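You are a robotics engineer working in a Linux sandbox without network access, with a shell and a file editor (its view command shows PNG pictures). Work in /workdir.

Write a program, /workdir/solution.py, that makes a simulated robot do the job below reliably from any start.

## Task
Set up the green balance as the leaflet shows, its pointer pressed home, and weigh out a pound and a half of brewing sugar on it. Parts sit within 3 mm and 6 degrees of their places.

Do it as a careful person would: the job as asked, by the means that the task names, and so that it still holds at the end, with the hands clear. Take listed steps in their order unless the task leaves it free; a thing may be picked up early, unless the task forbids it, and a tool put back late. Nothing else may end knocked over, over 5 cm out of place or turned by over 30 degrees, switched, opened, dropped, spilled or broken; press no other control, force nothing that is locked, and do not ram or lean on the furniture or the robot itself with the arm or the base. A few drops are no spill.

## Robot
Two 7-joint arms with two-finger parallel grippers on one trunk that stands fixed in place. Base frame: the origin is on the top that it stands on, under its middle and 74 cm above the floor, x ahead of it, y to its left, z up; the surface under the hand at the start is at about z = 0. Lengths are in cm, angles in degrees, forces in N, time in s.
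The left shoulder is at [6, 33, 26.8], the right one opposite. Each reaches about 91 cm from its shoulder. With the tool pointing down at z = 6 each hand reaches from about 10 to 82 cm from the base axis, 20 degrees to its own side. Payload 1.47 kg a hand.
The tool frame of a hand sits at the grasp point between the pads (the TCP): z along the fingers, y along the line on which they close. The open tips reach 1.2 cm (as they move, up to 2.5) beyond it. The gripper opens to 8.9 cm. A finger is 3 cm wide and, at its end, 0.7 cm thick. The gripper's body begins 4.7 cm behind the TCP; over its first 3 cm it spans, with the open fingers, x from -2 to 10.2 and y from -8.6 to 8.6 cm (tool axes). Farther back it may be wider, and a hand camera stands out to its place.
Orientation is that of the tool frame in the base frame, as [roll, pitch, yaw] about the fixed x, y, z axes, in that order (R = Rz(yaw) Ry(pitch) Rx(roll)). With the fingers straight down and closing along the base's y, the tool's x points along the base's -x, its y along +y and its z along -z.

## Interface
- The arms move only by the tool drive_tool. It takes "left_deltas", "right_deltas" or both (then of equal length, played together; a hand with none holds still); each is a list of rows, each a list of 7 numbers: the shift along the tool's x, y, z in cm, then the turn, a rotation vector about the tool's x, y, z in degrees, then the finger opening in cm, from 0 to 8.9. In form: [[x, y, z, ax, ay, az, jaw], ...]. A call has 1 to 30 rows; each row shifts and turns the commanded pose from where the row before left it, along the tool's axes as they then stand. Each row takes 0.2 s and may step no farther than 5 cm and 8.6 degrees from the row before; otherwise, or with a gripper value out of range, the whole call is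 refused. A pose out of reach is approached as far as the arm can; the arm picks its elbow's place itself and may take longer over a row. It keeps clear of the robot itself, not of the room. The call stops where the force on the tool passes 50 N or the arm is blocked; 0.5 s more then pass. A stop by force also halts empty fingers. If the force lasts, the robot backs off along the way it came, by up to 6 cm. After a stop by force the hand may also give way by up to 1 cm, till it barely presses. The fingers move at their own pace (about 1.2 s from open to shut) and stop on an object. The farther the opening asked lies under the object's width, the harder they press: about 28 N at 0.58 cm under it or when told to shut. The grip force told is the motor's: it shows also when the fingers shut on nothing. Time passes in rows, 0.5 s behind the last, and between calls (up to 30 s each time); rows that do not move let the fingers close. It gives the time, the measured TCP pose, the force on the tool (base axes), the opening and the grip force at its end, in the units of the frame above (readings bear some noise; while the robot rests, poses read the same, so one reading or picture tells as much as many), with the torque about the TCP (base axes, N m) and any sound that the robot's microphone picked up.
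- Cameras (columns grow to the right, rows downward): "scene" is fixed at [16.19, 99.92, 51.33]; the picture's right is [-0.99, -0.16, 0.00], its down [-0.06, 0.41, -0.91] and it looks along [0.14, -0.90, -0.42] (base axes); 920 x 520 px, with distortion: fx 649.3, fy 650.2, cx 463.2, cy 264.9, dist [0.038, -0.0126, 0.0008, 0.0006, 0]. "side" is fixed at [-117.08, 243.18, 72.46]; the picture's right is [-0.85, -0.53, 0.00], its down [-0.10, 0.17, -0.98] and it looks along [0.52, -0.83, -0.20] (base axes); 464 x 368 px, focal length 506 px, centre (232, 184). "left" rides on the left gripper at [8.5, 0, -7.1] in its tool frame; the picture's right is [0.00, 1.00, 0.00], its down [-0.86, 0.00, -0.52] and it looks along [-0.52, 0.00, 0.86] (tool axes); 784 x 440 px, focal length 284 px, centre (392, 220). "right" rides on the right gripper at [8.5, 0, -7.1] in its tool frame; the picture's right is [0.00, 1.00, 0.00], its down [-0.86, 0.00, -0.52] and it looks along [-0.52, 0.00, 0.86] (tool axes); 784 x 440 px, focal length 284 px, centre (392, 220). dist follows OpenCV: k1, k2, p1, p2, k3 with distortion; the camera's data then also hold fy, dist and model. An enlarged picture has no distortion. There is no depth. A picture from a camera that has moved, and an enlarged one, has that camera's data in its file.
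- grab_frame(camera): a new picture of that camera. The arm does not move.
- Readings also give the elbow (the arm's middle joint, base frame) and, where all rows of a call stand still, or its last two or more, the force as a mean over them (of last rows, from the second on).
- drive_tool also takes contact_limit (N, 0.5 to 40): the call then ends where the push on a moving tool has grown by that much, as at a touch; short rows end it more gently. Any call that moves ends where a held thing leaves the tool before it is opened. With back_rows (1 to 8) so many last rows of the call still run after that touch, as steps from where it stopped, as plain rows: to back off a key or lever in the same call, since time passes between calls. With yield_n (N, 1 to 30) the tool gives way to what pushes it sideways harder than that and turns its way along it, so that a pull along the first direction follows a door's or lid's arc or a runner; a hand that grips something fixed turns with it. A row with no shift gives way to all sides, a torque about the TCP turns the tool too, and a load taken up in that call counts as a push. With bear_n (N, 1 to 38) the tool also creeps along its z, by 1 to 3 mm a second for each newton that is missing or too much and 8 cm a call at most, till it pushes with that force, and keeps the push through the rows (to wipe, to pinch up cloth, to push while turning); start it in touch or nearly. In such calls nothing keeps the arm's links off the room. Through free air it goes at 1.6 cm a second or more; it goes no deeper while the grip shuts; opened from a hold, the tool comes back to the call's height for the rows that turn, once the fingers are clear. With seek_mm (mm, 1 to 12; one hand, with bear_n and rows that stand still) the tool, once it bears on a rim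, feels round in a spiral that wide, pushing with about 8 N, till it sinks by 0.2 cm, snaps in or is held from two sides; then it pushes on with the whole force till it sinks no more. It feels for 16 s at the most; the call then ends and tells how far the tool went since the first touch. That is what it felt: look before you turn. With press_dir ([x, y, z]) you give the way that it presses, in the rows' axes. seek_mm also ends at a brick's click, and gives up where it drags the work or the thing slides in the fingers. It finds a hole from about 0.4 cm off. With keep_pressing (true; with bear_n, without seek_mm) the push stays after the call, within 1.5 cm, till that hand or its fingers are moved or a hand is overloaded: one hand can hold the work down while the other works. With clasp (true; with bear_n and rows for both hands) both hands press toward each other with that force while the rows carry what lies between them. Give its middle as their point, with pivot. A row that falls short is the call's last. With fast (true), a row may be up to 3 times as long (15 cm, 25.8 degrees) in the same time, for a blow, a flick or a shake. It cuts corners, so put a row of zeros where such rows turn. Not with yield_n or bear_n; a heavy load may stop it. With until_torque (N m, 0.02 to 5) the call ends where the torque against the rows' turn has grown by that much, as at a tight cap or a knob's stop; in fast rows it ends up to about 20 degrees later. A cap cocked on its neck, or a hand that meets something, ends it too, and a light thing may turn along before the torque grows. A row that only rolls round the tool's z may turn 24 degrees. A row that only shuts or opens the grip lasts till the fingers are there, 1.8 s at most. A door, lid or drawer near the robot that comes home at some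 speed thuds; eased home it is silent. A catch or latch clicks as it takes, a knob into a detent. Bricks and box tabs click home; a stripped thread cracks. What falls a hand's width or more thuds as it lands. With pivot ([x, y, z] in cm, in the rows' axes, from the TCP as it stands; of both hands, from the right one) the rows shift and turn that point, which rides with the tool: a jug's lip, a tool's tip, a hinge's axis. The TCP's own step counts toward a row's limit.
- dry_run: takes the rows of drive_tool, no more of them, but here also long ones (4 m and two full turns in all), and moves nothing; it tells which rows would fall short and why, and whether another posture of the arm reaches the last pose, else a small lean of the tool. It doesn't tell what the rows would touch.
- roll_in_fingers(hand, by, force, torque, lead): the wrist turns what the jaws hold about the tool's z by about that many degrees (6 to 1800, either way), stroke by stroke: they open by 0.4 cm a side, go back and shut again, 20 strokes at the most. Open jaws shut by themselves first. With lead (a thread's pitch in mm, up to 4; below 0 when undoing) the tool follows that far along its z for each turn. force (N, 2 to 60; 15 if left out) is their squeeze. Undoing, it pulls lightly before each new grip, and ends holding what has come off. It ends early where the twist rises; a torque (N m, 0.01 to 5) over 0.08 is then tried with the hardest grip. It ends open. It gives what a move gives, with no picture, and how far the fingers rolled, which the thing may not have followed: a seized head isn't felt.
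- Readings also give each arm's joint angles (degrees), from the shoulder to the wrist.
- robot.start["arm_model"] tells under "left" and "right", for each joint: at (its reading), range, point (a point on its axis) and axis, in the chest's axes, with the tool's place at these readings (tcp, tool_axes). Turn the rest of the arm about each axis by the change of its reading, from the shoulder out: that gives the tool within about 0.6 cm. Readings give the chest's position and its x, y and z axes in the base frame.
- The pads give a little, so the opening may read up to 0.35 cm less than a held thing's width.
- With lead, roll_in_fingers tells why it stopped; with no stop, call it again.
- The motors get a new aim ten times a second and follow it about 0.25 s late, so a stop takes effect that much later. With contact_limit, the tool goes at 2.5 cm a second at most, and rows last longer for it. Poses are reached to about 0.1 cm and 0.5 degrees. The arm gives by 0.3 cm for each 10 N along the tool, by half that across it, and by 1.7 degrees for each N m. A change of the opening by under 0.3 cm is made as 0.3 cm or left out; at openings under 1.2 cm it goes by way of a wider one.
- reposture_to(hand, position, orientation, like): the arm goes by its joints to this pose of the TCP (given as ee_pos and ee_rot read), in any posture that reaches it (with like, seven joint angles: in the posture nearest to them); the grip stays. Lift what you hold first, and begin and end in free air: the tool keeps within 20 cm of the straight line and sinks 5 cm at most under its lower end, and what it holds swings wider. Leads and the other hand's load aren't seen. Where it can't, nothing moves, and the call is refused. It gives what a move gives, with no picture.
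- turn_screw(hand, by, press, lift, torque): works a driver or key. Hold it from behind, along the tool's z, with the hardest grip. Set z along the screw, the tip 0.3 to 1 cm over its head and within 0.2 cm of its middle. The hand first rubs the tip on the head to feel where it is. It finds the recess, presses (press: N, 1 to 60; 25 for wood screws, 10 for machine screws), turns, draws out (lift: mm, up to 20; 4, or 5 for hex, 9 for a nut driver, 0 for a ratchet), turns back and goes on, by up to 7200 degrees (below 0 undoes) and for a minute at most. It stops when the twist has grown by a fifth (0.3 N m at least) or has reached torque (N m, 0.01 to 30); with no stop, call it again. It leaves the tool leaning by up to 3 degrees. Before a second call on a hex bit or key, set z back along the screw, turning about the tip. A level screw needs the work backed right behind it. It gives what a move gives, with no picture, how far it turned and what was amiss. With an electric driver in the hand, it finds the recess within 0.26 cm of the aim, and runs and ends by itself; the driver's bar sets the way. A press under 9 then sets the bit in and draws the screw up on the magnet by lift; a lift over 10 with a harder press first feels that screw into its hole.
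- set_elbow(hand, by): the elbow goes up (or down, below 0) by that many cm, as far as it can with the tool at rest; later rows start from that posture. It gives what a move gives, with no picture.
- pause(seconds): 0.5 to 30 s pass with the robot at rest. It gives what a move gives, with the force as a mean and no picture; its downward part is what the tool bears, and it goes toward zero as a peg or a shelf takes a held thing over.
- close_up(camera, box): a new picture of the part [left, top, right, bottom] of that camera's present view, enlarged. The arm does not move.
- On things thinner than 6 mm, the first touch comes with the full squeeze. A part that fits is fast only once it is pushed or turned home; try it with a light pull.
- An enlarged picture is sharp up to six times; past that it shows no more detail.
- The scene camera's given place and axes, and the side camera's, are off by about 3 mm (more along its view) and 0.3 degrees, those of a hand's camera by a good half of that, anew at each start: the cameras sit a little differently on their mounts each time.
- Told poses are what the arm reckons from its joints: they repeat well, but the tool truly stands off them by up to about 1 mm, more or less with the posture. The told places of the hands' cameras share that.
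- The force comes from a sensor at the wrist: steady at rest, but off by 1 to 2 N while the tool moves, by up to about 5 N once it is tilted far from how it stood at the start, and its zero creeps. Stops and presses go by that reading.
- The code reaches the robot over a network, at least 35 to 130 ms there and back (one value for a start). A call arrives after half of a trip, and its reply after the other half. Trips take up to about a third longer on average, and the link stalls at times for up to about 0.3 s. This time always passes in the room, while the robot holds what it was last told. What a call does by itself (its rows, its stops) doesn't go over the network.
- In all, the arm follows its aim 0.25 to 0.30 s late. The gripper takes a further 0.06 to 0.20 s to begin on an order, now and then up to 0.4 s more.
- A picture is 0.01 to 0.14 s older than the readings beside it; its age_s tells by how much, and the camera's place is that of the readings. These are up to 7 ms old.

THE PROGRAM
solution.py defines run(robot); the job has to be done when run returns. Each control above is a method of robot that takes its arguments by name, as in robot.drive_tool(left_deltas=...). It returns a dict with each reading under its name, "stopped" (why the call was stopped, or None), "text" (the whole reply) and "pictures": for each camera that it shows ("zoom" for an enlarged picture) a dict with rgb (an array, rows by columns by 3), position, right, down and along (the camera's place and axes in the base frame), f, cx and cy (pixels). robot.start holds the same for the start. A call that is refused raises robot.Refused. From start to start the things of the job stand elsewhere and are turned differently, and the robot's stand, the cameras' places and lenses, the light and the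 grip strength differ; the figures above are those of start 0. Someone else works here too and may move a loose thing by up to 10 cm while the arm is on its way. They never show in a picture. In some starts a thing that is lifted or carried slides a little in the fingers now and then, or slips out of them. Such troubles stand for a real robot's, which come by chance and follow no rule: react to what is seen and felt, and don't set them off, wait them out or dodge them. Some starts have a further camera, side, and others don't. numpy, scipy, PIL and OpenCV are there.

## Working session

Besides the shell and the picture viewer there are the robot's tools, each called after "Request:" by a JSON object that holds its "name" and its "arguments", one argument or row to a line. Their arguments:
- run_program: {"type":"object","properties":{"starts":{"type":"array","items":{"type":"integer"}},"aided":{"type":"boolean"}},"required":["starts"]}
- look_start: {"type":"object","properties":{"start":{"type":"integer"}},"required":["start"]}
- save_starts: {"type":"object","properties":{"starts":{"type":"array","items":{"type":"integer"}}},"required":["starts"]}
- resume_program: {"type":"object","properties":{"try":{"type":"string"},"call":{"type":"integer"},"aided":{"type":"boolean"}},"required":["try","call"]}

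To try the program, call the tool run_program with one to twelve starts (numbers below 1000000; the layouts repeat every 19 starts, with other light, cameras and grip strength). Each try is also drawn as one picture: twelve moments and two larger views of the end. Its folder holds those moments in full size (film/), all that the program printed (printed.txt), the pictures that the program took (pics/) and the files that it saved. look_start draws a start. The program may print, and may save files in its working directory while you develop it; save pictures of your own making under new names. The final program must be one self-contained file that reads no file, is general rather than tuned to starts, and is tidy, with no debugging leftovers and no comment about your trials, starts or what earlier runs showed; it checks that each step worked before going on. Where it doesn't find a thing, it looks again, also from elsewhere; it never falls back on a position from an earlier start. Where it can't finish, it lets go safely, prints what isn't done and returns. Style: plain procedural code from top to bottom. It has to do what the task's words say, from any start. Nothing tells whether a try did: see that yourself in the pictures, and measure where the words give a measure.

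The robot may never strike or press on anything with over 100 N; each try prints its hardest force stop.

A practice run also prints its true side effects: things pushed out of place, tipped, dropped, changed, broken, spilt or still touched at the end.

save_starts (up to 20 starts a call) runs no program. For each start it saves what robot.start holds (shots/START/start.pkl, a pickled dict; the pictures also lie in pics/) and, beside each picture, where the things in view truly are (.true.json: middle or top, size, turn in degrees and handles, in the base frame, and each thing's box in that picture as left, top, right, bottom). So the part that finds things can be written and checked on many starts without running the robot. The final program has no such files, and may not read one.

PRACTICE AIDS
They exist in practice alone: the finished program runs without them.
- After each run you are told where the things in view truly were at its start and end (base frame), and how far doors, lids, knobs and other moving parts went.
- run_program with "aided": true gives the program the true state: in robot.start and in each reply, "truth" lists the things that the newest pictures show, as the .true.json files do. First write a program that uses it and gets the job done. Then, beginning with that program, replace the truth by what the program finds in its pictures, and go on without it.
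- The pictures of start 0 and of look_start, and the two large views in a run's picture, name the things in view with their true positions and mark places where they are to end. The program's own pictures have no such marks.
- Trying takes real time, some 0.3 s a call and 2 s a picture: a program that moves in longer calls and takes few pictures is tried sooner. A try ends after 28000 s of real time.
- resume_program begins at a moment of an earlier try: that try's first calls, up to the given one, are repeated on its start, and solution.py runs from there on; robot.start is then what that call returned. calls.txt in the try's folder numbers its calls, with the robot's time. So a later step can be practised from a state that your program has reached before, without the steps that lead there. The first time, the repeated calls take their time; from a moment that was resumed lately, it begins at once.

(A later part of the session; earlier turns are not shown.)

```bash
cd /workdir && cat src/f_look.py src/g_plan.py
```

```text
# ---------------------------------------------------------------------------------------------
# Looking around
# ---------------------------------------------------------------------------------------------

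def picture(state, hand, target=None, span=None):
    """A view from the hand's camera: all of it, or enlarged to `span` cm high around the target."""
    if target is None:
        taken = state.robot.grab_frame(camera=hand)["pictures"][hand]
    else:
        local = carried(inverse(tool(state, hand) @ CAMERA), target)
        depth = max(local[2], 1)
        half = PICTURE / 2 * np.clip(span * FOCAL / depth / PICTURE[1], 1 / 6, 1)
        centre = np.clip(PICTURE / 2 + FOCAL * local[:2] / depth, half, PICTURE - half)
        part = np.r_[centre - half, centre + half].astype(int).tolist()
        taken = state.robot.close_up(camera=hand, box=part)["pictures"]["zoom"]
    view = view_of(taken, state.white[hand], state.mount[hand])
    view.pose = shifted(view.pose, state.skew[hand])
    view.hands = [hand_body(state, side) for side in SIDES]
    return view


def view_from(state, hand, spot, target=None, span=None):
    """Takes the camera to a spot in the balance's frame and gives its view from there."""
    stand_aside(state, OTHER[hand])
    travel(state, hand, eye_pose(hand, carried(state.balance, spot)))
    return picture(state, hand, target, span)


def register(state, view, blockers):
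    """Corrects the view's pose by what it shows of the balance."""
    fit(balance_shape(state.tilt), state.balance, [view], blockers, (0,) * 6, 0.2,
        camera_spread=(0.04, 0.04, 0.04, 0.05, 0.05, 0.05))


def green_base(views):
    """The rough pose of the balance: where the views best show a green oblong like its base."""
    grid = np.mgrid[5:75:0.5, -55:55:0.5, 2.7:3][:, :, :, 0].transpose(1, 2, 0)
    around = np.mgrid[-18:18.1:0.5, -18:18.1:0.5].transpose(1, 2, 0)
    green = np.mean([sampled(view, view.maps["green"], grid) for view in views], axis=0)
    options = []
    for yaw in range(-40, 41, 4):
        local = np.abs(around @ turn(yaw * Z)[:2, :2])
        template = 2.0 * (local < [5, 13.5]).all(axis=2) - (local < [7, 15.5]).all(axis=2)
        match = cv2.filter2D(green, -1, template, borderType=cv2.BORDER_CONSTANT)
        options.append((match.max(), yaw, *grid.reshape(-1, 3)[match.argmax(), :2]))
    _, yaw, x, y = max(options)
    return frame([x, y, 0], turn(yaw * Z))


def find_balance(state):
    """Finds the balance from one height after another, and takes the cameras' white from the
    grey board around it."""
    for ahead, height in ((36, 48), (30, 42), (44, 54), (28, 56)):
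        for hand, side in SIDES.items():
            angles = posture(state, hand, eye_pose(hand, np.r_[ahead, 24 * side, height]))
            glide(state, hand, np.linspace(state.reading[hand + "_joint angles"], angles, 6), 2)
            state.white[hand] = np.array([1.06, 1.0, 0.94])
        views = [picture(state, hand) for hand in SIDES]
        board = carried(green_base(views), corners(range(-10, 21), range(-38, 39), [BOARD_TOP]))
        for hand, view in zip(SIDES, views):
            greys = np.vstack([sampled(view, view.rgb, board)[in_frame(view, board)], 0 * X]) + 1
            state.white[hand] *= np.median(greys / greys[:, 1:2], axis=0)
        views = [picture(state, hand) for hand in SIDES]
        rough = green_base(views)
        fits = [fit(balance_shape(0), rough @ frame(along * Y), [view], [], (2, 2, 0, 0, 0, 5), 0.8)
                for view in views for along in (-2, 0, 2)]
        state.balance, support = max(fits, key=lambda result: result[1])
        if support > FOUND:
            state.room = placed(LEAFLET, state.balance)
            return True
    return False


def calibrate(state, hand):
    """Learns how the hand's camera sits and how the hand stands off, by viewing the balance with
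    the wrist turned either way; gives views of the hand's half of the bench."""
    side = SIDES[hand]
    stand_aside(state, OTHER[hand])
    close = []
    for yaw, spot in ((180, (4, 3 * side, 28)), (180, (4, -6 * side, 40)), (10, (-4, 0, 28))):
        axes = turn(yaw * side * Z) @ turn(10 * Y) @ DOWN
        travel(state, hand, frame(carried(state.balance, spot) - axes @ CAMERA[:3, 3], axes))
        close.append(picture(state, hand, carried(state.balance, 5 * Z), 19))
    wide = overview(state, hand)
    pose, _ = fit(balance_shape(0), state.balance, close + wide, [], (1, 1, 0, 0, 0, 0.3), 0.6,
                  camera_spread=(0.2, 0.2, 0.3, 0.2, 0.2, 0.2))
    state.mount[hand] = inverse(wide[0].told) @ wide[0].pose
    state.skew[hand] = state.balance[:3, 3] - pose[:3, 3]
    state.balance = frame(state.balance[:3, 3], pose[:3, :3])
    for view in wide:
        view.pose = shifted(view.pose, state.skew[hand])
    return wide


def overview(state, hand, again=False):
    spots = ((-3, 2), (15, 20), (2, 32)) if again else ((12, 5), (-2, 18), (11, 35))
    return [view_from(state, hand, (x, y * SIDES[hand], 46)) for x, y in spots]


def find_walls(state, views):
    """Adds a wall to the room on each side where the wood of the bench ends at a pale surface."""
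    solids = [LEAFLET]
    for out, across, start in ((X, Y, 24), (Y, X, 42), (-Y, X, 42)):
        reaches = np.arange(start, start + 45, 0.5)
        along = np.r_[-50:-30, 30:45] if out is X else np.arange(-15, 15)
        points = carried(state.balance, reaches[:, None, None] * out + along[:, None] * across)
        seen = np.array([visible(view, points.reshape(-1, 3), [state.room]) for view in views])
        pale = np.array([sampled(view, view.maps["cream"], points) for view in views])
        seen = seen.reshape(pale.shape)
        shares = (pale * seen).sum(axis=(0, 2)) / (seen.sum(axis=(0, 2)) + 1)
        wall = np.convolve(shares > 0.35, np.ones(8), "valid") == 8
        if wall.any():
            near = reaches[wall.argmax()] - 1.5
            solids.append(placed(box("", [near, near + 20], [-90, 90], [-5, 90], 30),
                                 frame(axes=turn(bearing(out) * Z))))
    state.room = placed(joined(solids), state.balance)


def note(thing, pose):
    thing.pose = pose
    if pose is not None:
        thing.last_seen = carried(pose, thing.kind.middle)


def find_missing(state, views):
    """Looks for every thing whose place isn't known, the large ones first."""
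    for thing in sorted(state.things, key=lambda thing: -thing.kind.size.prod()):
        if thing.pose is None:
            note(thing, search(state, thing, views).pose)


def nearer_hand(state, point):
    return "left" if carried(inverse(state.balance), point)[1] > -1 else "right"


def views_around(state, point, span, spin=0):
    """Three views of the point from above and around it, enlarged to the span."""
    hand = nearer_hand(state, point)
    side = SIDES[hand]
    x, y, z = carried(inverse(state.balance), point)
    middle = np.r_[np.clip(x - 2, -2, 9), side * np.clip(side * y, 0, 33), max(40, 31 + 1.2 * z)]
    return [view_from(state, hand, middle + turn((spin + angle) * Z) @ X * [11, 13 * side, 0],
                      point, span) for angle in (120, 240, 0)]


def look_closely(state, thing, spin):
    """Measures the thing's pose from enlarged views that have it in their middle; gives the fit."""
    for _ in range(2):
        aim = thing.last_seen
        views = views_around(state, aim, thing.kind.size.max() + 8, spin)
        best = search(state, thing, views, [thing.pose])
        note(thing, best.pose)
        if length(thing.last_seen - aim) < 3:
            break
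    return best


def locate(state, thing):
    """Finds the thing: where it was, then around there, then all over the bench. A doubtful find
    is taken only if no better one turns up."""
    finds, spot = [], thing.last_seen
    for attempt in range(5):
        if attempt:
            thing.pose = None
            find_missing(state, views_around(state, spot, 40, 20 * attempt)
                         if attempt % 2 and spot is not None else
                         [view for hand in SIDES for view in overview(state, hand, attempt < 3)])
        if thing.pose is not None:
            finds.append(look_closely(state, thing, 30 * attempt))
            if finds[-1].score > LIKELY:
                break
    note(thing, max(finds, key=lambda find: find.score).pose if finds else None)
    return thing.pose is not None


def has_moved(state, thing, view):
    """Whether the view shows that the thing is no longer where it was."""
    others = bodies(state, thing)
    if visible(view, carried(thing.pose, thing.kind.shape.points), others).mean() < 0.7:
        return False
    return fit(thing.kind.shape, thing.pose, [view], others, (0.1, 0.1, 0, 0, 0, 2), 0.2)[1] < 0.2


def check_neighbours(state, thing):
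    """Finds again those of the other loose things that have been moved."""
    view = picture(state, nearer_hand(state, thing.last_seen))
    for other in state.things:
        if other is not thing and other.pose is not None and not other.seated:
            if has_moved(state, other, view):
                locate(state, other)


# ---------------------------------------------------------------------------------------------
# Choosing grasps
# ---------------------------------------------------------------------------------------------

SQUEEZE, RELEASE = 0.55, 0.9
EASY, HARD = 7.0, 14.0


def strain(hand, poses):
    """How awkward each pose is for the arm."""
    lean = np.degrees(np.arccos(np.clip(-poses[..., 2, 2], -1, 1)))
    out = wrist(hand, poses)
    return ((lean / 45) ** 2 + HARD * (lean > 75) + 0.5 * ramp(poses[..., 2, 0], 0, -0.5)
            + 4 * ramp(length(out[..., :2], axis=-1), 22, 12)
            + 4 * ramp(length(out, axis=-1), 56, 68)
            + 3 * ramp(np.abs(twist_of(hand, poses)), 145, 178))


def tightness(distance, least, roomy):
    return 3 * ramp(distance, roomy, least) ** 2 + HARD * (distance < least)


def grasps(sort, pose):
    """The ways to take the part as it lies, with the finger tips above its underside: a cost, the
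    grip's width and the hand's pose."""
    floor = carried(pose, sort.shape.points)[:, 2].min()
    for choice in sort.grips:
        point, closing = carried(pose, choice.point), pose[:3, :3] @ choice.closing
        aheads = turn(np.outer(range(0, 360, 10), closing)) @ pose[:3, 0 if choice.closing is Z else 2]
        for ahead, side in itertools.product(aheads[aheads[:, 2] < -0.3], (1, -1)):
            across = np.cross(side * closing, ahead)
            axes = np.column_stack([across, side * closing, ahead])
            sag = 1.35 * abs(across[2]) + (choice.width / 2 + 1) * abs(closing[2])
            for rank, (depth, offset) in enumerate(choice.bites):
                tips = point + depth * ahead + np.copysign(offset, across[2] + 1e-6) * across
                if tips[2] - sag > floor:
                    yield (choice.cost + 1.5 * rank / len(choice.bites), choice.width,
                           frame(tips - tip(choice.width) * ahead, axes))


def crowding(state, pose, openings, obstacles, roomy):
    """The cost of having the hand at the pose, from how near it comes to anything."""
    cost = 0.0
    for opening in openings:
        if cost < HARD:
            hand = placed(hand_shape(opening), pose)
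            floor = tightness((hand.points[:, 2] - ground(state, hand.points)).min(), 0.04, 0.16)
            cost = max(cost, floor + (floor < HARD and tightness(gap(hand, obstacles), 0.06, roomy)))
    return cost


def way_out(moving, pose, obstacles, least):
    """The cheapest first step for the moving shape from the pose to free air, with its cost."""
    sideways = [(far / 5, 0.7 * Z + far * spoke) for far in (2.5, 5) for spoke in spokes(45, 360)]
    best = (np.inf, None)
    for cost, step in [(0, 4 * Z), (0.2, -5 * pose[:3, 2]), *sideways]:
        worst = 0.0
        for shift in (step + 4 * Z, step, step / 2, step + 2 * Z, step + 7 * Z):
            if cost + worst < min(best[0], HARD):
                distance = gap(placed(moving, shifted(pose, shift)), obstacles)
                worst = max(worst, tightness(distance, least, least + 0.5))
        if cost + worst < best[0]:
            best = (cost + worst, step)
    return best


def loaded_hand(part, plan):
    return joined([hand_shape(plan.width), placed(part.kind.shape, plan.hold)])


def in_reach(state, hand, pose):
    """Whether the arm reaches the pose, with its wrist clear of all things."""
    arm = arm_at(state, hand, posture(state, hand, pose))
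    distance, angle = apart(arm.hand, pose)
    room = distances(arm.places[5:], joined(bodies(state) + [state.room])).min()
    return distance < 0.5 and angle < 4 and min(room, arm.places[5:, 2].min()) > 5.5


def clear_of_robot(state, hand, pick, place):
    """Whether the arm gets to the pick and on to the place without meeting the robot."""
    stand_aside(state, OTHER[hand])
    poses, angles = [tool(state, hand)], state.reading[hand + "_joint angles"]
    for pose in (pick, place):
        before, angles = angles, posture(state, hand, pose)
        for between in np.linspace(before, angles, 7)[1:]:
            passing = arm_at(state, hand, between).hand
            poses.append(at_height(passing, max(passing[2, 3] + 6, 20)))
        poses += [pose, poses[-1]]
    try:
        reply = state.robot.dry_run(**{hand + "_deltas": rows_through(poses, OPEN)})
    except state.robot.Refused:
        return False
    return "would meet" not in reply["text"]


def pick_cost(state, part, plan, body, obstacles):
    """The cost of having the jaws round the part's body, and how far to open them for it."""
    best = (np.inf, OPEN)
    if gap(hand_shape(plan.width), [placed(part.kind.shape, plan.hold)]) < -0.15:
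        return best
    for margin, cost in ((2.2, 0), (1, 0.5), (3.4, 1)):
        opening = min(OPEN, plan.width + margin)
        if cost < best[0] and gap(placed(hand_shape(opening), plan.pick), [body]) > 0.12:
            cost += crowding(state, plan.pick, (plan.width, opening), obstacles, 0.7)
            best = min(best, (cost, opening))
    return best if best[0] < HARD and in_reach(state, plan.hand, plan.pick) else (np.inf, OPEN)


def place_cost(state, plan, place, obstacles):
    """The cost of letting go at the place and rising from it, and of hiding the part's foot from
    the other hand's camera there."""
    cost = crowding(state, place, (plan.width, plan.width + RELEASE), obstacles, 0.3)
    for height in (2, 5) if cost < HARD else ():
        cost = max(cost, crowding(state, shifted(place, height * Z), (plan.width + RELEASE,),
                                  obstacles, 0.3))
    if cost >= HARD or not in_reach(state, plan.hand, place):
        return np.inf
    if plan.goal[2, 3] > PIVOT[2]:
        eye = (inverse(place) @ lookout(state, OTHER[plan.hand]) @ CAMERA)[:3, 3]
        cost += 2 * hidden(eye, carried(plan.hold, ring(0.7, 0.5, 6)), hand_shape(plan.width)).mean()
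    return cost


def plan_move(state, part, pose, goals, limit, ignored=()):
    """The cheapest way to take the part from the pose to one of the goals (each a cost and a
    pose), or None if all cost more than the limit. There is a cost for each hand, grasp and goal;
    the dear checks are made one by one on whichever is still the cheapest."""
    body, middle = placed(part.kind.shape, pose), carried(pose, part.kind.middle)
    on_balance = body.points[:, 2].min() > 7 and pose[2, 2] > 0.95
    obstacles = {hand: bodies(state, part, *ignored) + fixtures(state, hand) for hand in SIDES}
    grip_costs, widths, picks = map(np.array, zip(*grasps(part.kind, pose)))
    for poor in state.poor_picks:
        grip_costs += 2 * (np.abs(picks - poor) < [0.45, 0.45, 0.45, 2]).all(axis=(1, 2))
    goal_costs, ends = map(np.array, zip(*goals))
    places = ends @ (inverse(pose) @ picks)[:, None]
    marks = (places * np.sqrt(np.arange(2, 18)).reshape(4, 4)).sum(axis=(2, 3)) + widths[:, None]
    costs = np.array([
        (grip_costs + strain(hand, picks))[:, None] + goal_costs + strain(hand, places)
        + np.abs(twist_of(hand, places) - twist_of(hand, picks)[:, None]) / 500
        + 1.5 * (hand != nearer_hand(state, middle))
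        + max(0, -side * carried(inverse(state.balance), middle)[1]) / 10
        for hand, side in SIDES.items()])
    openings, ways, judged, misses = {}, {}, np.zeros(costs.shape, bool), 0
    while costs.min() < limit and misses < 20:
        side, grasp, goal = np.unravel_index(costs.argmin(), costs.shape)
        hand, place = list(SIDES)[side], places[grasp, goal]
        plan = SimpleNamespace(hand=hand, width=widths[grasp], pick=picks[grasp], goal=ends[goal],
                               hold=inverse(picks[grasp]) @ pose, cost=costs[side, grasp, goal],
                               depth=0.6, slack=0.9, approach=np.zeros(3),
                               opening=openings.get((hand, grasp)))
        if plan.opening is None:
            cost, openings[hand, grasp] = pick_cost(state, part, plan, body, obstacles[hand])
            costs[side, grasp] += cost
        elif not judged[side, grasp, goal]:
            same = np.abs(marks - marks[grasp, goal]) < 1e-7
            costs[side, same] += place_cost(state, plan, place, obstacles[hand])
            judged[side, same] = True
        elif (hand, grasp) not in ways:
            cost_in, way_in = way_out(hand_shape(plan.opening), plan.pick, obstacles[hand] + [body], 0.05)
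            cost_up, way_up = ((0, 4 * Z) if on_balance
                               else way_out(loaded_hand(part, plan), plan.pick, obstacles[hand], -0.2))
            costs[side, grasp] += cost_in + cost_up
            ways[hand, grasp] = way_in, way_up
        elif clear_of_robot(state, hand, plan.pick, place):
            plan.way_in, plan.way_up = ways[hand, grasp]
            return plan
        else:
            misses += 1
            costs[side, (np.abs(picks - plan.pick)[:, None, :3, :3].max(axis=(2, 3)) < 0.15)
                  & (np.abs(places - place)[..., :3, :3].max(axis=(2, 3)) < 0.3)] = np.inf
    return None


def seat_goals(state, part):
    """The poses in which the part may be let go at its seat."""
    depth = part.seat.mouth - part.seat.place[2]
    return [(4 * (lift / depth) ** 2, seat_pose(state, part) @ frame(lift * Z, turn(angle * Z)))
            for angle in part.kind.turns for lift in part.seat.lifts]


def room_at(state, part, points):
    """How far the other things are from the points and from the air above them."""
    others = joined(bodies(state, part) + [state.room, ROBOT])
    return np.min([distances(points + z * Z, others) for z in (0.2, 1.5, 8)], axis=0)


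def free_spots(state, part):
    """Places on the board or the table to set the part down: first those that are roomy, near
    and easy to reach, with neither the balance nor the leaflet on the way."""
    points = carried(state.balance, corners(range(-8, 30, 2), range(-52, 45, 2), [0]))
    radius = part.kind.size.max() / 2
    edges = np.array([ground(state, points + (radius + 0.5) * spoke) for spoke in spokes(90, 360)])
    points = (points + edges[0, :, None] * Z)[(edges == edges[0]).all(axis=0)]
    room = room_at(state, part, points) - radius
    reach = np.min([length((points - joint)[:, :2], axis=1) for joint in SHOULDERS.values()], 0)
    between = placed(joined([FRAME, LEAFLET]), state.balance)
    scores = (np.minimum(room, 7) + np.minimum(reach, 36) / 4
              - length(points - part.last_seen, axis=1) / 12
              - 2 * hidden(part.last_seen, points + Z, between))
    spots = []
    for index in np.argsort(-scores):
        if room[index] > 1 and all(length(points[index] - spot) > 8 for spot in spots):
            spots.append(points[index])
    return spots[:3]


def resting_goals(sort, spot, up, yaws=ROUND):
    """Poses of the part at rest on the spot with its direction `up` upward."""
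    middle = spot + abs(sort.size @ up) / 2 * Z
    return [(0, frame(middle, turn(yaw * Z) @ turn(swing(up, Z))) @ frame(-sort.middle)) for yaw in yaws]


def can_lift(state, part, limit, ignored=()):
    return plan_move(state, part, part.pose, [(0, shifted(part.pose, 20 * Z))], limit, ignored)


def plan_relay(state, part):
    """A move to a pose on the bench from which the part is easier to take to its seat."""
    sort, spots = part.kind, free_spots(state, part) if can_lift(state, part, HARD) else []
    for spot in spots if among(Z, sort.rests) else ():
        plan = plan_move(state, part, part.pose, resting_goals(sort, spot, Z), EASY)
        if plan:
            return plan
    sides = [side * up for up in sort.rests if up is not Z for side in (1, -1)]
    for spot, heading in itertools.product(spots if sides else (), (180, 135, 225, 90, 270)):
        up = max(sides, key=lambda side: part.pose[2, :3] @ side)
        goals = resting_goals(sort, spot, up, [heading - bearing(turn(swing(up, Z)) @ Z)])
        plan = plan_move(state, part, part.pose, goals, HARD)
        if plan and plan_move(state, part, plan.goal, seat_goals(state, part), EASY):
            return plan
    return None


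def plan_clearing(state, part):
    """Another part of the job that is in this one's way, and a move that sets it aside."""
    others = [other for other in state.things if other.seat and other.pose is not None
              and not other.seated and other is not part]
    for other in sorted(others, key=lambda other: length(other.last_seen - part.last_seen))[:3]:
        if can_lift(state, part, HARD, [other]):
            for spot in free_spots(state, other):
                plan = plan_move(state, other, other.pose, resting_goals(other.kind, spot, Z), HARD)
                if plan:
                    return other, plan
    return part, None


def good_pushes(state, part):
    """Strokes along which the part can slide, those that gain it the most room first."""
    body, pushes = placed(part.kind.shape, part.pose), []
    foot = np.r_[part.last_seen[:2], body.points[:, 2].min() + 0.3]
    board = placed(BOARD, state.balance)
    obstacles = bodies(state, part) + [state.room, board]
    for spoke in spokes(30, 360):
        shifts = np.outer(range(2, 27, 2), state.balance[:3, :3] @ spoke)
        free = [gap(placed(body, frame(shift + 0.5 * Z)), obstacles) > -0.15 for shift in shifts]
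        gains = (np.minimum(room_at(state, part, foot + shifts), 6)
                 + np.minimum(distances(foot + shifts, board), 2) * (foot[2] < BOARD_TOP)
                 - length(shifts, axis=1) / 10 + state.random.uniform())
        if free[0]:
            best = gains[np.logical_and.accumulate(free)].argmax()
            pushes.append((gains[best], shifts[best] + 3 * unit(shifts[best])))
    return [shift for _, shift in sorted(pushes, key=lambda push: -push[0])[:7]]


def plan_nudge(state, part):
    """A stroke of the finger tips, from behind the part, that pushes it towards more room."""
    body = placed(part.kind.shape, part.pose)
    foot = np.r_[part.last_seen[:2], body.points[:, 2].min()]
    for push in good_pushes(state, part):
        grips = []
        for height in (0.3, 1.05):
            behind = foot + height * Z - np.outer(np.arange(-3, 12, 0.6), unit(push))
            touching = np.flatnonzero(distances(behind + 0.2 * Z, body) < 0.2)
            grips += [grip(point, spoke, 0.0, ((0, 0), (0, 1.35)), height + index / 2)
                      for last in touching[-1:] for spoke in spokes(15)
                      for index, point in enumerate(behind[last + 1:last + 5])]
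        plan = grips and plan_move(state, thing_of(part.name, kind(body, grips)), frame(),
                                   [(0, frame(push))], HARD, [part])
        if plan:
            return plan
    return None
```

```bash
cd /workdir && cat src/h_steps.py
```

```text
# ---------------------------------------------------------------------------------------------
# Handling a part
# ---------------------------------------------------------------------------------------------

def holding(state, plan):
    return (abs(state.reading[plan.hand + "_width"] - plan.width - 0.15) < 0.42
            and state.reading[plan.hand + "_gripper_force"] > 5)


def let_go(state, hand):
    width = max(state.opening[hand] + SQUEEZE, state.reading[hand + "_width"])
    set_jaws(state, hand, width + RELEASE)
    rise(state, hand, 6)


def reach_in(state, plan):
    """Takes the hand along its way in. A touch just short of the pick will do, and becomes the
    pick; gives whether the hand is there."""
    hand = plan.hand
    touched = (move(state, hand, shifted(plan.pick, plan.way_in))
               or move(state, hand, plan.pick, 0.4, 5))
    if apart(tool(state, hand), plan.pick)[0] > 0.5:
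        return False
    if touched:
        plan.pick = shifted(tool(state, hand), 0.15 * unit(plan.way_in))
        move(state, hand, plan.pick, touch=15)
    return True


def pick_up(state, part, plan):
    """Takes the part as planned and lifts it clear; gives whether it is in the hand."""
    hand = plan.hand
    stand_aside(state, OTHER[hand])
    if travel(state, hand, shifted(plan.pick, plan.way_in + 2 * Z), plan.opening):
        return False
    view = picture(state, hand, part.last_seen, part.kind.size.max() + 6)
    pose, support = fit(part.kind.shape, part.pose, [view], bodies(state, part),
                        (0.15, 0.15, 0, 0, 0, 3))
    if support < 0.2 or length(carried(pose, part.kind.middle) - part.last_seen) > 0.6:
        return False
    plan.pick = pose @ inverse(plan.hold)
    if reach_in(state, plan):
        plan.hold = inverse(plan.pick) @ pose
        set_jaws(state, hand, plan.width - SQUEEZE)
        for shift in (0.5 * Z, plan.way_up):
            if not holding(state, plan) or move(state, hand, shifted(plan.pick, shift), 0.4, 15):
                break
        else:
            part.pose = None
            tip_beam(state, tilt_with(state))
            return True
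        set_jaws(state, hand, plan.opening)
    move(state, hand, shifted(plan.pick, plan.way_in), touch=15)
    return False


def measure_hold(state, part, plan):
    """Sees with both cameras how the part sits in the fingers, and keeps that in the plan; gives
    whether the part still sits about as it was taken."""
    shape, hand_pose = part.kind.shape, tool(state, plan.hand)
    expected = hand_pose @ plan.hold
    target = carried(expected, part.kind.middle) - 2 * Z
    views = [picture(state, hand, target, part.kind.size.max() + 8) for hand in SIDES]
    for view in views:
        register(state, view, bodies(state)[1:] + [placed(shape, expected)])
    spread = np.array([0.3, 0.05, 0.3, 1, 6, 1])
    pose, support = best_fit(shape, expected, views, bodies(state), spread, hand_pose[:3, :3])
    if support > FOUND:
        plan.hold = inverse(hand_pose) @ pose
    return support > FOUND


def nearest_goal(part, plan, hand_pose):
    """The plan's goal, for a round part turned about its axis as the part is now."""
    if part.kind.turns is not ROUND:
        return plan.goal
    angle = bearing((inverse(plan.goal) @ hand_pose @ plan.hold)[:, 0])
    return plan.goal @ frame(axes=turn(angle * Z))


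def lower(state, plan, place):
    """Lowers the hand to the place, slowly where the part enters its seat, and gives way where
    it rubs; gives how far above the place it got."""
    hand, depth = plan.hand, plan.depth
    for height, step in ((depth + 1.5, 0.5), (depth + 0.3, 0.25)):
        if move(state, hand, shifted(place, height * Z), step, 4):
            return height
    for _ in range(4):
        path = [tool(state, hand)]
        for height, step in ((max(depth - 0.6, 0), 0.1), (0.3, 0.3), (-0.05, 0.1)):
            if path[-1][2, 3] > place[2, 3] + height:
                path += line(at_height(place, path[-1][2, 3]), shifted(place, height * Z), step)
        stopped = drive(state, hand, path[1:], contact_limit=4)
        short = tool(state, hand)[2, 3] - place[2, 3]
        if not stopped or not holding(state, plan) or short < 0.3 or short > depth - 0.4:
            break
        place = shifted(place, 0.06 * unit(np.array(state.reading[hand + "_force"]) * [1, 1, 0]))
    return short


def put_down(state, part, plan):
    """Carries the held part to the plan's goal, feels round for the way in if it has to, and
    leaves the part there once it is in; gives whether it did."""
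    hand = plan.hand
    hover = shifted(plan.goal @ inverse(plan.hold), plan.approach + (plan.depth + 2) * Z)
    stopped = travel(state, hand, hover, load=loaded_hand(part, plan))
    for offset in np.vstack([0 * X, ring(0.12, 0, 6), 0 * X, ring(0.24, 0, 8)]):
        part.last_seen = carried(tool(state, hand) @ plan.hold, part.kind.middle)
        if not holding(state, plan):
            part.last_seen[2] = 4
            break
        if stopped or not (offset.any() or measure_hold(state, part, plan)):
            break
        place = shifted(nearest_goal(part, plan, tool(state, hand)), offset) @ inverse(plan.hold)
        short = lower(state, plan, place)
        if short < plan.slack * plan.depth and holding(state, plan):
            note(part, tool(state, hand) @ plan.hold)
            let_go(state, hand)
            return True
        rise(state, hand, plan.depth + 2 - short)
    return False


def put_back(state, part, plan):
    """Lowers the held part till it touches, where it was lifted from or, if that was on the
    balance, on a free spot."""
    back = shifted(plan.pick, plan.way_up * [1, 1, 0])
    foot = (back @ plan.hold)[:3, 3]
    for spot in free_spots(state, part)[:1] if foot[2] > PIVOT[2] else ():
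        back = shifted(back, spot - foot)
    travel(state, plan.hand, shifted(back, 7 * Z), load=loaded_hand(part, plan))
    move(state, plan.hand, back, 0.3, 3)
    part.last_seen = carried(tool(state, plan.hand) @ plan.hold, part.kind.middle)


def shift_part(state, part, plan):
    """Carries out a planned move; gives whether the part got to the goal. If it didn't, the hand
    puts back what it still holds, and that grasp is noted as a poor one."""
    if pick_up(state, part, plan):
        if put_down(state, part, plan):
            return True
        if holding(state, plan):
            put_back(state, part, plan)
        let_go(state, plan.hand)
    state.poor_picks.append(plan.pick)
    return False


def nudge(state, plan):
    """Carries out a planned push."""
    hand = plan.hand
    stand_aside(state, OTHER[hand])
    if not travel(state, hand, shifted(plan.pick, plan.way_in + 2 * Z), 0.4):
        if reach_in(state, plan):
            move(state, hand, plan.goal @ plan.pick, 0.4, 8)
            move(state, hand, plan.pick, touch=15)
        move(state, hand, shifted(plan.pick, plan.way_in), touch=15)


def press_home(state, part):
    """Presses on the shoulder of the pointer's hub, harder each time; gives whether it was heard
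    to snap home, or else bore the hardest press."""
    hand = nearer_hand(state, part.last_seen)
    shoulder = carried(seat_pose(state, part), (2 + tip(0.8)) * Z)
    over = min((frame(shoulder + 0.6 * Z, state.balance[:3, :3] @ turn(yaw * Z) @ DOWN)
                for yaw in (0, 180)), key=lambda pose: strain(hand, pose))
    home = False
    if not (travel(state, hand, shifted(over, 6 * Z), 2.5) or move(state, hand, over, 0.4, 4)):
        set_jaws(state, hand, 0.8)
        for force in (12, 20, 28, 38, 38):
            play(state, hand, [frame()] * 11, bear_n=force)
            home = "snap" in str(state.reading.get("heard"))
            if home:
                break
        else:
            home = (state.reading[hand + "_force"][2] > 35
                    and abs(tool(state, hand)[2, 3] - shoulder[2] + 0.3) < 0.4)
        rise(state, hand, 0.6)
        set_jaws(state, hand, 2.5)
    rise(state, hand, 6)
    return home


# ---------------------------------------------------------------------------------------------
# Checking the balance
# ---------------------------------------------------------------------------------------------

def seat_error(state, part):
    """Measures the part in its seat; gives how far it is off, as a share of what is allowed."""
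    seat = seat_pose(state, part)
    middle = carried(seat, part.kind.middle)
    views = views_around(state, middle, 22)
    for view in views:
        register(state, view, bodies(state)[1:])
    pose, support = best_fit(part.kind.shape, seat, views, bodies(state, part),
                             (0.3, 0.3, 0.2, 3, 3, 6))
    note(part, pose if support > 0.25 else None)
    if part.pose is None:
        return np.inf
    shift = part.last_seen - middle
    angle = length(swing(pose[:3, 2], Z)) if part.kind.turns is ROUND else apart(pose, seat)[1]
    return max(length(shift[:2]), shift[2] / 2, angle / 20) / part.seat.play


def check_seat(state, part):
    """Sees whether the part, which was left at its seat, sits in it; a push fit is pressed home."""
    part.seated, part.pose = True, seat_pose(state, part)
    tip_beam(state, tilt_with(state))
    part.seated = (seat_error(state, part) < 1 + 0.1 * part.tries
                   and (not part.seat.push_fit or press_home(state, part)))


def review(state):
    """After a mishap, sees how the beam stands and whether the pan and its load are in place."""
    views = views_around(state, carried(state.balance, 9 * Z), 24)
    loose = [thing for thing in state.things if not thing.seated]
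    supports = {}
    for tilt in (-1, -0.5, 0, 0.5, 1):
        tip_beam(state, tilt)
        supports[tilt] = fit(joined(bodies(state, *loose)), frame(), views, [],
                             (0.05, 0.05, 0.02, 0, 0, 0), 0.12)[1]
    tip_beam(state, max(supports, key=supports.get))
    for part in state.things[::-1]:
        if part.seated and part.seat.place[1] < 0:
            part.seated = seat_error(state, part) < 1.5


# ---------------------------------------------------------------------------------------------
# The job
# ---------------------------------------------------------------------------------------------

TRIES = 14


def take_handiest(state, part):
    """Of like parts, lets this one stand for one astray on the balance, or the most upright."""
    alike = [other for other in state.things
             if other.kind is part.kind and not other.seated and other.pose is not None]
    other = max(alike, default=part,
                key=lambda other: (other.last_seen[2] > 9, round(other.pose[2, 2], 1)))
    part.pose, other.pose = other.pose, part.pose
    part.last_seen, other.last_seen = other.last_seen, part.last_seen


def at_seat(state, part):
    return (part.last_seen is not None
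            and length((part.last_seen - seat_pose(state, part)[:3, 3])[:2]) < 3 * part.seat.play)


def seat_part(state, part, plan):
    """Carries out a planned move to the part's seat, and follows the beam down as it tips."""
    lifted = (plan.goal - seat_pose(state, part))[2, 3] > 0.1
    before, after = tilt_with(state), tilt_with(state, part)
    plan.goal = shifted(plan.goal, seat_rise(part, (before if lifted else after) - state.tilt))
    plan.depth = part.seat.mouth + seat_rise(part, before)[2] - plan.goal[2, 3]
    plan.slack, plan.approach = part.seat.slack, state.balance[:3, :3] @ part.seat.approach
    if shift_part(state, part, plan) or (part.pose is None and at_seat(state, part)):
        check_seat(state, part)


def work_on(state, part):
    """Takes the part to its seat if that is easy, or else to where it will be. A part that can't
    be taken at all is pushed into the open, or a neighbour is moved out of its way."""
    check_neighbours(state, part)
    plan = plan_move(state, part, part.pose, seat_goals(state, part), HARD)
    relay = None if plan and plan.cost < EASY else plan_relay(state, part)
    if relay and (not plan or relay.cost < plan.cost - 3):
        shift_part(state, part, relay)
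    elif plan:
        seat_part(state, part, plan)
    else:
        push = plan_nudge(state, part)
        other, clearing = (None, None) if push and part.tries % 3 else plan_clearing(state, part)
        if clearing:
            shift_part(state, other, clearing)
        elif push:
            nudge(state, push)


def assemble(state):
    """Seats the parts in the leaflet's order; gives what went wrong, or None."""
    while parts := [part for part in state.things if part.seat and not part.seated]:
        part = parts[0]
        part.tries += 1
        if part.tries > TRIES:
            return f"the {part.name} could not be set home"
        for other in parts:
            if other.pose is None and other.last_seen is not None:
                locate(state, other)
        take_handiest(state, part)
        if not locate(state, part):
            return f"the {part.name} was not found"
        work_on(state, part)
        if not part.seated and (part.pose is None or at_seat(state, part)):
            review(state)
    return None


def do_job(state):
    """Looks over the bench, works through the leaflet and reads the pointer; gives what went
    wrong, or None."""
    if not find_balance(state):
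        return "the balance was not found"
    views = calibrate(state, "right") + calibrate(state, "left")
    find_walls(state, views)
    find_missing(state, views)
    if any(thing.pose is None for thing in state.things):
        find_missing(state, views + overview(state, "left", True) + overview(state, "right", True))
    trouble = assemble(state)
    pointer = next(part for part in state.things if part.seat.push_fit)
    if not trouble and (seat_error(state, pointer) > 1
                        or abs((inverse(state.balance) @ pointer.pose)[1, 2]) > 0.04):
        return "the pointer does not stand at zero"
    return trouble


def set_down_anywhere(state, hand):
    """Lowers what the hand still holds until it touches, and lets go of it."""
    if state.reading[hand + "_gripper_force"] > 5:
        move(state, hand, at_height(tool(state, hand), 0), touch=4)
        let_go(state, hand)


def run(robot):
    state = SimpleNamespace(robot=robot, reading=robot.start, things=kit(), balance=None, room=None,
                            tilt=0, poor_picks=[], random=np.random.default_rng(0), white={},
                            opening={hand: OPEN for hand in SIDES},
                            mount={hand: frame() for hand in SIDES},
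                            skew={hand: np.zeros(3) for hand in SIDES})
    try:
        trouble = do_job(state)
    except robot.Refused as refusal:
        trouble = f"a call was refused ({refusal})"
    for hand in SIDES if state.room else ():
        set_down_anywhere(state, hand)
        stand_aside(state, hand)
    left = ", ".join(part.name for part in state.things if part.seat and not part.seated)
    print(f"Not done: {trouble}. Still to be put in place: {left or 'nothing'}." if trouble
          else "The balance is set up and the sugar weighed out.")
```

```bash
cd /workdir && ls dev runs && cat dev/build.py && cat dev/dbg*.py 2>/dev/null | head -200
```

```text
dev:
build.py
cal.pkl
col.py
col2.py
dbg.py
dims.py
e1.py
e2.py
e3.py
e4.py
e5.py
e6.py
e7.py
ed.py
flare.py
h1.txt
h_011_start43.pkl
h_011_start44.pkl
h_011_start49.pkl
h_011_start51.pkl
h_012_start39.pkl
h_012_start50.pkl
h_012_start53.pkl
h_012_start55.pkl
h_012_start56.pkl
h_013_start53.pkl
h_013_start56.pkl
h_h014_start72.pkl
h_h016_start78.pkl
h_h016_start81.pkl
h_h016_start84.pkl
h_h016_start89.pkl
h_s012_start39.pkl
h_s012_start50.pkl
h_s012_start55.pkl
h_s013_start53.pkl
hard.pkl
harvest.py
hh.py
hs.py
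j.py
lib0.py
lib1.py
mkhard.py
mont.py
p1.txt
p2.txt
pics.py
r1.py
rec.py
replay.py
sol.py
start.pkl
stats.py
t1.py
t_cal.py
t_cal2.py
t_dims.py
t_drop.py
t_fb.py
t_fk.py
t_hard.py
t_hold.py
t_hs.py
t_hv.py
t_ik.py
t_ik2.py
t_maps.py
t_plan.py
t_ptr.py
t_rp.py
t_search.py
t_show.py
t_trav.py
tri.py
u.py
v.py
x_elbow.py

runs:
002_start11
003_start11
004_start11
005_start30
005_start49
005_start68
006_start11
006_start30
006_start49
007_start19
007_start21
007_start22
007_start24
007_start26
007_start29
007_start31
007_start33
007_start34
007_start35
007_start36
007_start37
008_start30
009_start23
009_start25
009_start30
010_start30
011_start38
011_start43
011_start44
011_start49
011_start51
012_start39
012_start45
012_start50
012_start52
012_start53
012_start55
012_start56
012_start57
013_start53
013_start54
013_start56
013_start76
014_start54
014_start56
014_start58
014_start71
014_start72
014_start76
015_start72
016_start78
016_start79
016_start80
016_start81
016_start82
016_start83
016_start84
016_start85
016_start86
016_start88
016_start89
016_start91
import glob,sys
src=''.join(open(f).read() for f in sorted(glob.glob('/workdir/src/[a-y]_*.py'))).rstrip()+'\n'
open('/workdir/dev/sol.py','w').write(src)
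if len(sys.argv)>1:
    open('/workdir/solution.py','w').write(src+''.join('\n\n'+open(f'/workdir/dev/{n}.py').read() for n in sys.argv[1:] if n!='final'))
# ---- development logging (not part of the final program)
import pickle as _pk, time as _time, traceback as _tb, os as _os
np.set_printoptions(precision=2, suppress=True, linewidth=200)
_G = SimpleNamespace(calls=[], f=None, state=None, truth=[], fits=[], arm={h: [] for h in SIDES}, t0=_time.time())
def _log(*a): print(f'[{len(_G.calls)}]', *a, file=_G.f, flush=True)
def _ps(k, P):
    if P is None: return 'None'
    return '%s tilt %.0f yaw %.0f' % (carried(P, k.middle), length(swing(P[:3, 2], Z)), bearing(P[:3, 2] if abs(P[2, 2]) < .7 else P[:3, 0]))
def _hs(P): return '%s lean %.0f@%.0f cam %.0f' % (P[:3, 3], length(swing(Z, -P[:3, 2])), bearing(-P[:3, 2]), bearing(P[:3, 0]))
_KEY = {'pan': 'brass pan', 'weight dish': 'dish'}
def _tr(th, P):
    key = 'brewing' if 'brewing' in th.name else 'granul' if 'granul' in th.name else _KEY.get(th.name, th.name)
    c = [t for t in _G.truth if key in t['name']]
    if not c: return ''
    if P is None: return 'TRUE ' + str([(t['centre'], t['tilt']) for t in c])
    m = carried(P, th.kind.middle) + (0 if key != 'pointer' else 0); t = min(c, key=lambda t: length(t['centre'] - m))
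    return 'err %s true tilt %s yaw %s' % (m - t['centre'], t['tilt'], t['yaw'])
class _Rec:
    def __init__(s, robot): s.r = robot; s.Refused = robot.Refused; s.start = robot.start
    def __getattr__(s, n):
        def call(**k):
            try: r = getattr(s.r, n)(**k)
            except s.r.Refused as e:
                _G.calls.append((n, k, None)); _log('REFUSED', n, k.get('hand'), np.array(k.get('position', 0)), str(e)[:200]); raise
            q = dict(r); q['pictures'] = {c: {**p, 'rgb': cv2.imencode('.png', p['rgb'], [cv2.IMWRITE_PNG_COMPRESSION, 1])[1]} for c, p in (r.get('pictures') or {}).items()} if not _os.environ.get('REPLAY') else {}
            _G.calls.append((n, k, q))
            if r.get('truth') and n != 'dry_run': _G.truth = r['truth']
            if 'left_elbow' in r:
                for h in SIDES: _G.arm[h].append(r[h + '_elbow'] + r[h + '_joint angles'])
            if n == 'reposture_to' and (r['stopped'] or r.get('heard')): _log('   RSTOP', k['hand'], r[k['hand'] + '_ee_pos'], r['stopped'], r.get('heard'))
            if n == 'dry_run' and 'fall short' in r['text']: _log('   dry:', r['text'][:130].replace('\n', ' '))
            if n == 'drive_tool' and (r['stopped'] or r.get('heard') or 'bear_n' in k):
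                h = 'left' if 'left_deltas' in k else 'right'
                _log('   STOP' if r['stopped'] else '   ', h, r[h + '_ee_pos'], 'F', r[h + '_force'], 'w', r[h + '_width'], (r['stopped'] or '').replace('stopped in ', '').replace('the force on the tool ', '').replace(' hand): ', ' ')[:48], r.get('heard') or '', k.get('bear_n', ''))
            return r
        return call
def _wrap(name, after):
    f = globals().get(name)
    if f is None: return
    def g(*a, **k):
        t = _time.process_time(); n = len(_G.fits); pre = after(None, None, *a) if getattr(after, 'pre', 0) else None
        r = f(*a, **k); _G.recent = _G.fits[n:]; _G.pre = pre
        after(r, _time.process_time() - t, *a); return r
    globals()[name] = g
def _sup(): return ' '.join('%.2f' % s for _, s, _ in _G.recent)
_wrap('fit', lambda r, t, *a: _G.fits.append((r[0], r[1], (a if _os.environ.get('REPLAY') and _G.keep(len(_G.calls)) else None))))
DBG = []
_wrap('refined', lambda r, t, *a: DBG.extend(r))
_wrap('find_balance', lambda r, t, s: _log('balance', r, s.balance[:3, 3], _sup(), s.white))
_wrap('calibrate', lambda r, t, s, h: _log('cal', h, s.mount[h][:3, 3], turn_of(s.mount[h][:3, :3]), 'skew', s.skew[h], 'yaw %.2f' % bearing(s.balance[:3, 0]), _sup()))
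_wrap('find_walls', lambda r, t, s, v: _log('walls', [(p @ s.balance).round(1) for p in s.room.planes[s.room.counts[0]:] if (p @ s.balance)[3] > 0]))
_wrap('search', lambda r, t, s, th, *a: (_log(' search', th.name[:12], _ps(th.kind, r.pose), 'sup', np.array([max([d.score for d in DBG if d.flat == f], default=0) for f in (True, False)]), _tr(th, r.pose) if len(a[0]) < 4 else '', '%.0fs' % t), DBG.clear()))
_wrap('has_moved', lambda r, t, s, th, v: r and _log(' MOVED?', th.name, _sup()))
_wrap('plan_move', lambda r, t, s, th, *a: _log(' plan', th.name[:12], '%.0fs' % t, r and '%s cost %.1f w %.1f open %.1f pick %s place %s goal %s in %s up %s' % (r.hand, r.cost, r.width, r.opening, _hs(r.pick), _hs(r.goal @ inverse(r.hold)), r.goal[:3, 3], r.way_in.round(0), r.way_up.round(0))))
_wrap('pick_up', lambda r, t, s, th, p: _log(' pick', r, _sup(), _G.recent and carried(_G.recent[0][0], th.kind.middle) - th.last_seen, 'w', s.reading[p.hand + '_width'], s.reading[p.hand + '_gripper_force']))
def _mh(r, t, s, th, p):
    if t is None: return p.hold
    D = p.hold @ inverse(_G.pre); T = tool(s, p.hand)
    _log(' hold', _sup(), 'shift', carried(p.hold, th.kind.middle) - carried(_G.pre, th.kind.middle), turn_of(D[:3, :3]).round(1), _tr(th, T @ p.hold))
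_mh.pre = 1; _wrap('measure_hold', _mh)
_wrap('lower', lambda r, t, s, p, place: _log(' lower short %.2f of %.2f' % (r, p.depth), 'F', s.reading[p.hand + '_force'], 'off', (tool(s, p.hand) - place)[:2, 3]))
_wrap('put_down', lambda r, t, *a: r or _log(' put_down FAILED'))
_wrap('seat_error', lambda r, t, s, th: _log(' seat_error', th.name[:10], '%.2f' % r, _sup(), th.last_seen - carried(seat_pose(s, th), th.kind.middle), _ps(th.kind, th.pose), _tr(th, th.pose)))
_wrap('check_seat', lambda r, t, s, th: _log('==', th.name, th.seated, 'tries', th.tries, 't=%.0f' % s.reading['time']))
_wrap('review', lambda r, t, s: _log('== REVIEW tilt', s.tilt, _sup()[:25], [x.seated for x in s.things[:9]], [t['centre'][2] for t in _G.truth if 'spike' in t['name']]))
_wrap('nudge', lambda r, t, s, p: _log('== NUDGE', p.goal[:3, 3]))
_wrap('press_home', lambda r, t, *a: _log('== press', r))
_wrap('drive', lambda r, t, s, h, *a: r == 'the hand fell short' and _log('   FELL SHORT', h, _hs(tool(s, h)), s.reading['text'][-150:].replace('\n', ' ')))
_job = do_job
def do_job(state):
    _G.state = state; return _job(state)
_run = run
def run(robot):
    _G.f = _G.f or open('log.txt', 'w')
    try: _run(_Rec(robot))
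    except Exception:
        _log(_tb.format_exc()); print('CRASH')
    finally:
        for h in SIDES: _log('arm', h, np.min(_G.arm[h], 0).round().astype(int), np.max(_G.arm[h], 0).round().astype(int))
        _log('real %.0f cpu %.0f repostures %d' % (_time.time() - _G.t0, _time.process_time(), sum(c[0] == 'reposture_to' for c in _G.calls)))
        if not _os.environ.get('REPLAY'):
            _pk.dump(({k: v for k, v in robot.start.items() if k != 'pictures'}, _G.calls), open('rec.pkl', 'wb'))
```

```bash
cd /workdir/dev && cat ed.py hs.py harvest.py hh.py t_hold.py replay.py | cut -c1-220
```

```text
def sub(f,a,b,n=1):
    p=f if f.startswith('/') else f'/workdir/src/{f}.py';s=open(p).read();assert s.count(a)>=1 and (n is None or s.count(a)==n),(f,a,s.count(a));open(p,'w').write(s.replace(a,b))
def fn(f,name,new):
    import re
    p=f'/workdir/src/{f}.py';s=open(p).read();m=re.search(r'^def '+name+r'\(.*?(?=^\n\n|\Z)',s,re.S|re.M);assert m,name
    open(p,'w').write(s[:m.start()]+(new.strip('\n')+'\n'+s[m.end():] if new else s[m.end()+2:]))
from u import *
import pickle
def load(run): return pickle.load(open(f'/workdir/dev/h_{run}.pkl','rb'))
def unpack(e):
    S=SimpleNamespace(things=kit(),balance=e['balance'],room=e['room'],random=np.random.default_rng(0),tilt=e.get('tilt',0),poor_picks=[])
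    for t,(p,s) in zip(S.things,e['things']): note(t,p);t.seated=s
    if 'tilt' not in e: S.tilt=tilt_with(S)
    V=[]
    for d in e['views']:
        v=SimpleNamespace(**d);v.rgb=cv2.imdecode(d['rgb'],-1).astype(np.float32)/100;v.maps=colour_maps(v.rgb);V.append(v)
    return S,[t for t in S.things if t.name==e['name']][0],V
KEY={'pan':'brass pan','weight dish':'dish'}
def tr(e,th,P=None):
    key='brewing' if 'brewing' in th.name else 'granul' if 'granul' in th.name else KEY.get(th.name,th.name)
    c=[t for t in e['truth'] if key in t['name']]
    return c and min(c,key=lambda t:0 if P is None else length(t['centre']-carried(P,th.kind.middle)))
# replays a run with its own code and stores the arguments of every search
import sys,copy
from replay import *
def harvest(run):
    src=open(f'/workdir/runs/{run}/solution.py').read()
    M={};exec(compile(src,'/tmp/rp.py','exec'),M);G=M['_G'];G.f=io.StringIO();G.keep=lambda n:False
    out=[];s0=M['search'];cache={}
    def pack(v):
        if id(v) not in cache: cache[id(v)]=(v,cv2.imencode('.png',np.clip(v.rgb*100,0,65535).astype(np.uint16)//25*25)[1])
        return dict(pose=v.pose,told=v.told,focal=v.focal,centre=v.centre,hands=v.hands,rgb=cache[id(v)][1])
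    def search(state,th,views,hints=()):
        e=dict(run=run,call=len(G.calls),name=th.name,balance=state.balance,room=state.room,**({'tilt':state.tilt} if hasattr(state,'tilt') else {}),things=[(t.pose,t.seated) for t in state.things],views=[pack(v) for v i
        r=s0(state,th,views,hints);e['res']=getattr(r,'pose',r);out.append(e);return r
    e0,v0,last=M['seat_error'],M['views_around'],[]
    def va(*a):
        last[:]=v0(*a);return list(last)
    def se(state,th):
        r=e0(state,th)
        seats.append(dict(run=run,call=len(G.calls),name=th.name,balance=state.balance,room=state.room,**({'tilt':state.tilt} if hasattr(state,'tilt') else {}),things=[(t.pose,t.seated) for t in state.things],views=[pack
    M['views_around']=va;M['seat_error']=se;seats=[]
    M['search']=search;M['run'](Fake(run,10**9));pickle.dump(out,open(f'/workdir/dev/h_{run}.pkl','wb'));pickle.dump(seats,open(f'/workdir/dev/h_s{run}.pkl','wb'));print(run,len(out),G.f.getvalue().split('\n')[-5][:100])
if __name__=='__main__':
    for r in sys.argv[1:]: harvest(r)
# harvest measure_hold inputs: hh.py run until
from replay import *
import pickle
run,until=sys.argv[1],int(sys.argv[2])
src=open(f'/workdir/runs/{run}/solution.py').read();M={};exec(compile(src,'/tmp/rp.py','exec'),M);G=M['_G'];G.f=io.StringIO();G.keep=lambda n:False
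out=[];mh=M['measure_hold'];bf=M['best_fit']
def pack(v): return {**{k:x for k,x in vars(v).items() if k!='maps'},'rgb':cv2.imencode('.png',np.clip(v.rgb*100,0,65535).astype(np.uint16))[1]}
def hold(s,part,plan):
    def b(shape,pose,views,bl,sp,axes):
        out.append(dict(run=run,call=len(G.calls),name=part.name,balance=s.balance,room=s.room,tilt=s.tilt,things=[(t.pose,t.seated) for t in s.things],views=[pack(v) for v in views],expected=pose,hand=M['tool'](s,plan.h
    M['best_fit']=b;r=mh(s,part,plan);M['best_fit']=bf;return r
M['measure_hold']=hold;M['run'](Fake(run,until));pickle.dump(out,open(f'h_h{run}.pkl','wb'));print(run,len(out))
from hs import *
def slides(S,th,V,e):
    spread=np.array([0.3, 0.05, 0.3, 1, 6, 1]);A=e['hand'][:3,:3];down=A@(A[2]*[-1,0,-1])
    return [best_fit(th.kind.shape,shifted(e['expected'],s*down),V,bodies(S),spread,A) for s in (0,.6,1.2,1.8)]
if __name__=='__main__':
 for run in sys.argv[1:]:
  for e in load('h'+run):
    S,th,V=unpack(e);t=tr(e,th,e['expected']);off=(S.balance[:3,3]-np.round(S.balance[:3,3]*2/5-[.2,0,0])*2.5-[.5,0,0])
    shown=[visible(v,carried(e['expected'],th.kind.shape.points),bodies(S)).mean() for v in V]
    print(run[-2:],e['call'],th.name[:7],np.round(shown,1),' '.join('%.2f %s'%(s,(carried(P,th.kind.middle)-t['centre']-off).round(1) if t else '') for P,s in slides(S,th,V,e)))
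import os,sys,io;os.environ['REPLAY']='1'
from u import *
class Done(Exception): pass
class Fake:
    class Refused(Exception): pass
    def __init__(s,run,until):
        s.start,s.calls=pickle.load(open(glob.glob(f'/workdir/runs/{run}/rec.pkl')[0],'rb'));s.i=0;s.until=until
    def __getattr__(s,n):
        def call(**k):
            if s.i>=min(len(s.calls),s.until): raise Done('end of recording')
            m,kk,r=s.calls[s.i];s.i+=1
            if m!=n: raise Done(f'diverged {m} {n}')
            if r is None: raise s.Refused('x')
            return {**r,'pictures':{c:{**p,'rgb':cv2.imdecode(p['rgb'],1)} for c,p in r['pictures'].items()}}
        return call
def replay(run,first=0,until=10**9,own=True):
    """own: use the run's own solution.py; returns its module namespace"""
    src=open(f'/workdir/runs/{run}/solution.py').read() if own else open('/workdir/dev/sol.py').read()+'\n'+open('/workdir/dev/dbg.py').read()
    M={};open('/tmp/rp.py','w').write(src);exec(compile(src,'/tmp/rp.py','exec'),M);M['_G'].f=io.StringIO();M['_G'].keep=lambda n:n>=first
    M['run'](Fake(run,until));return M
```

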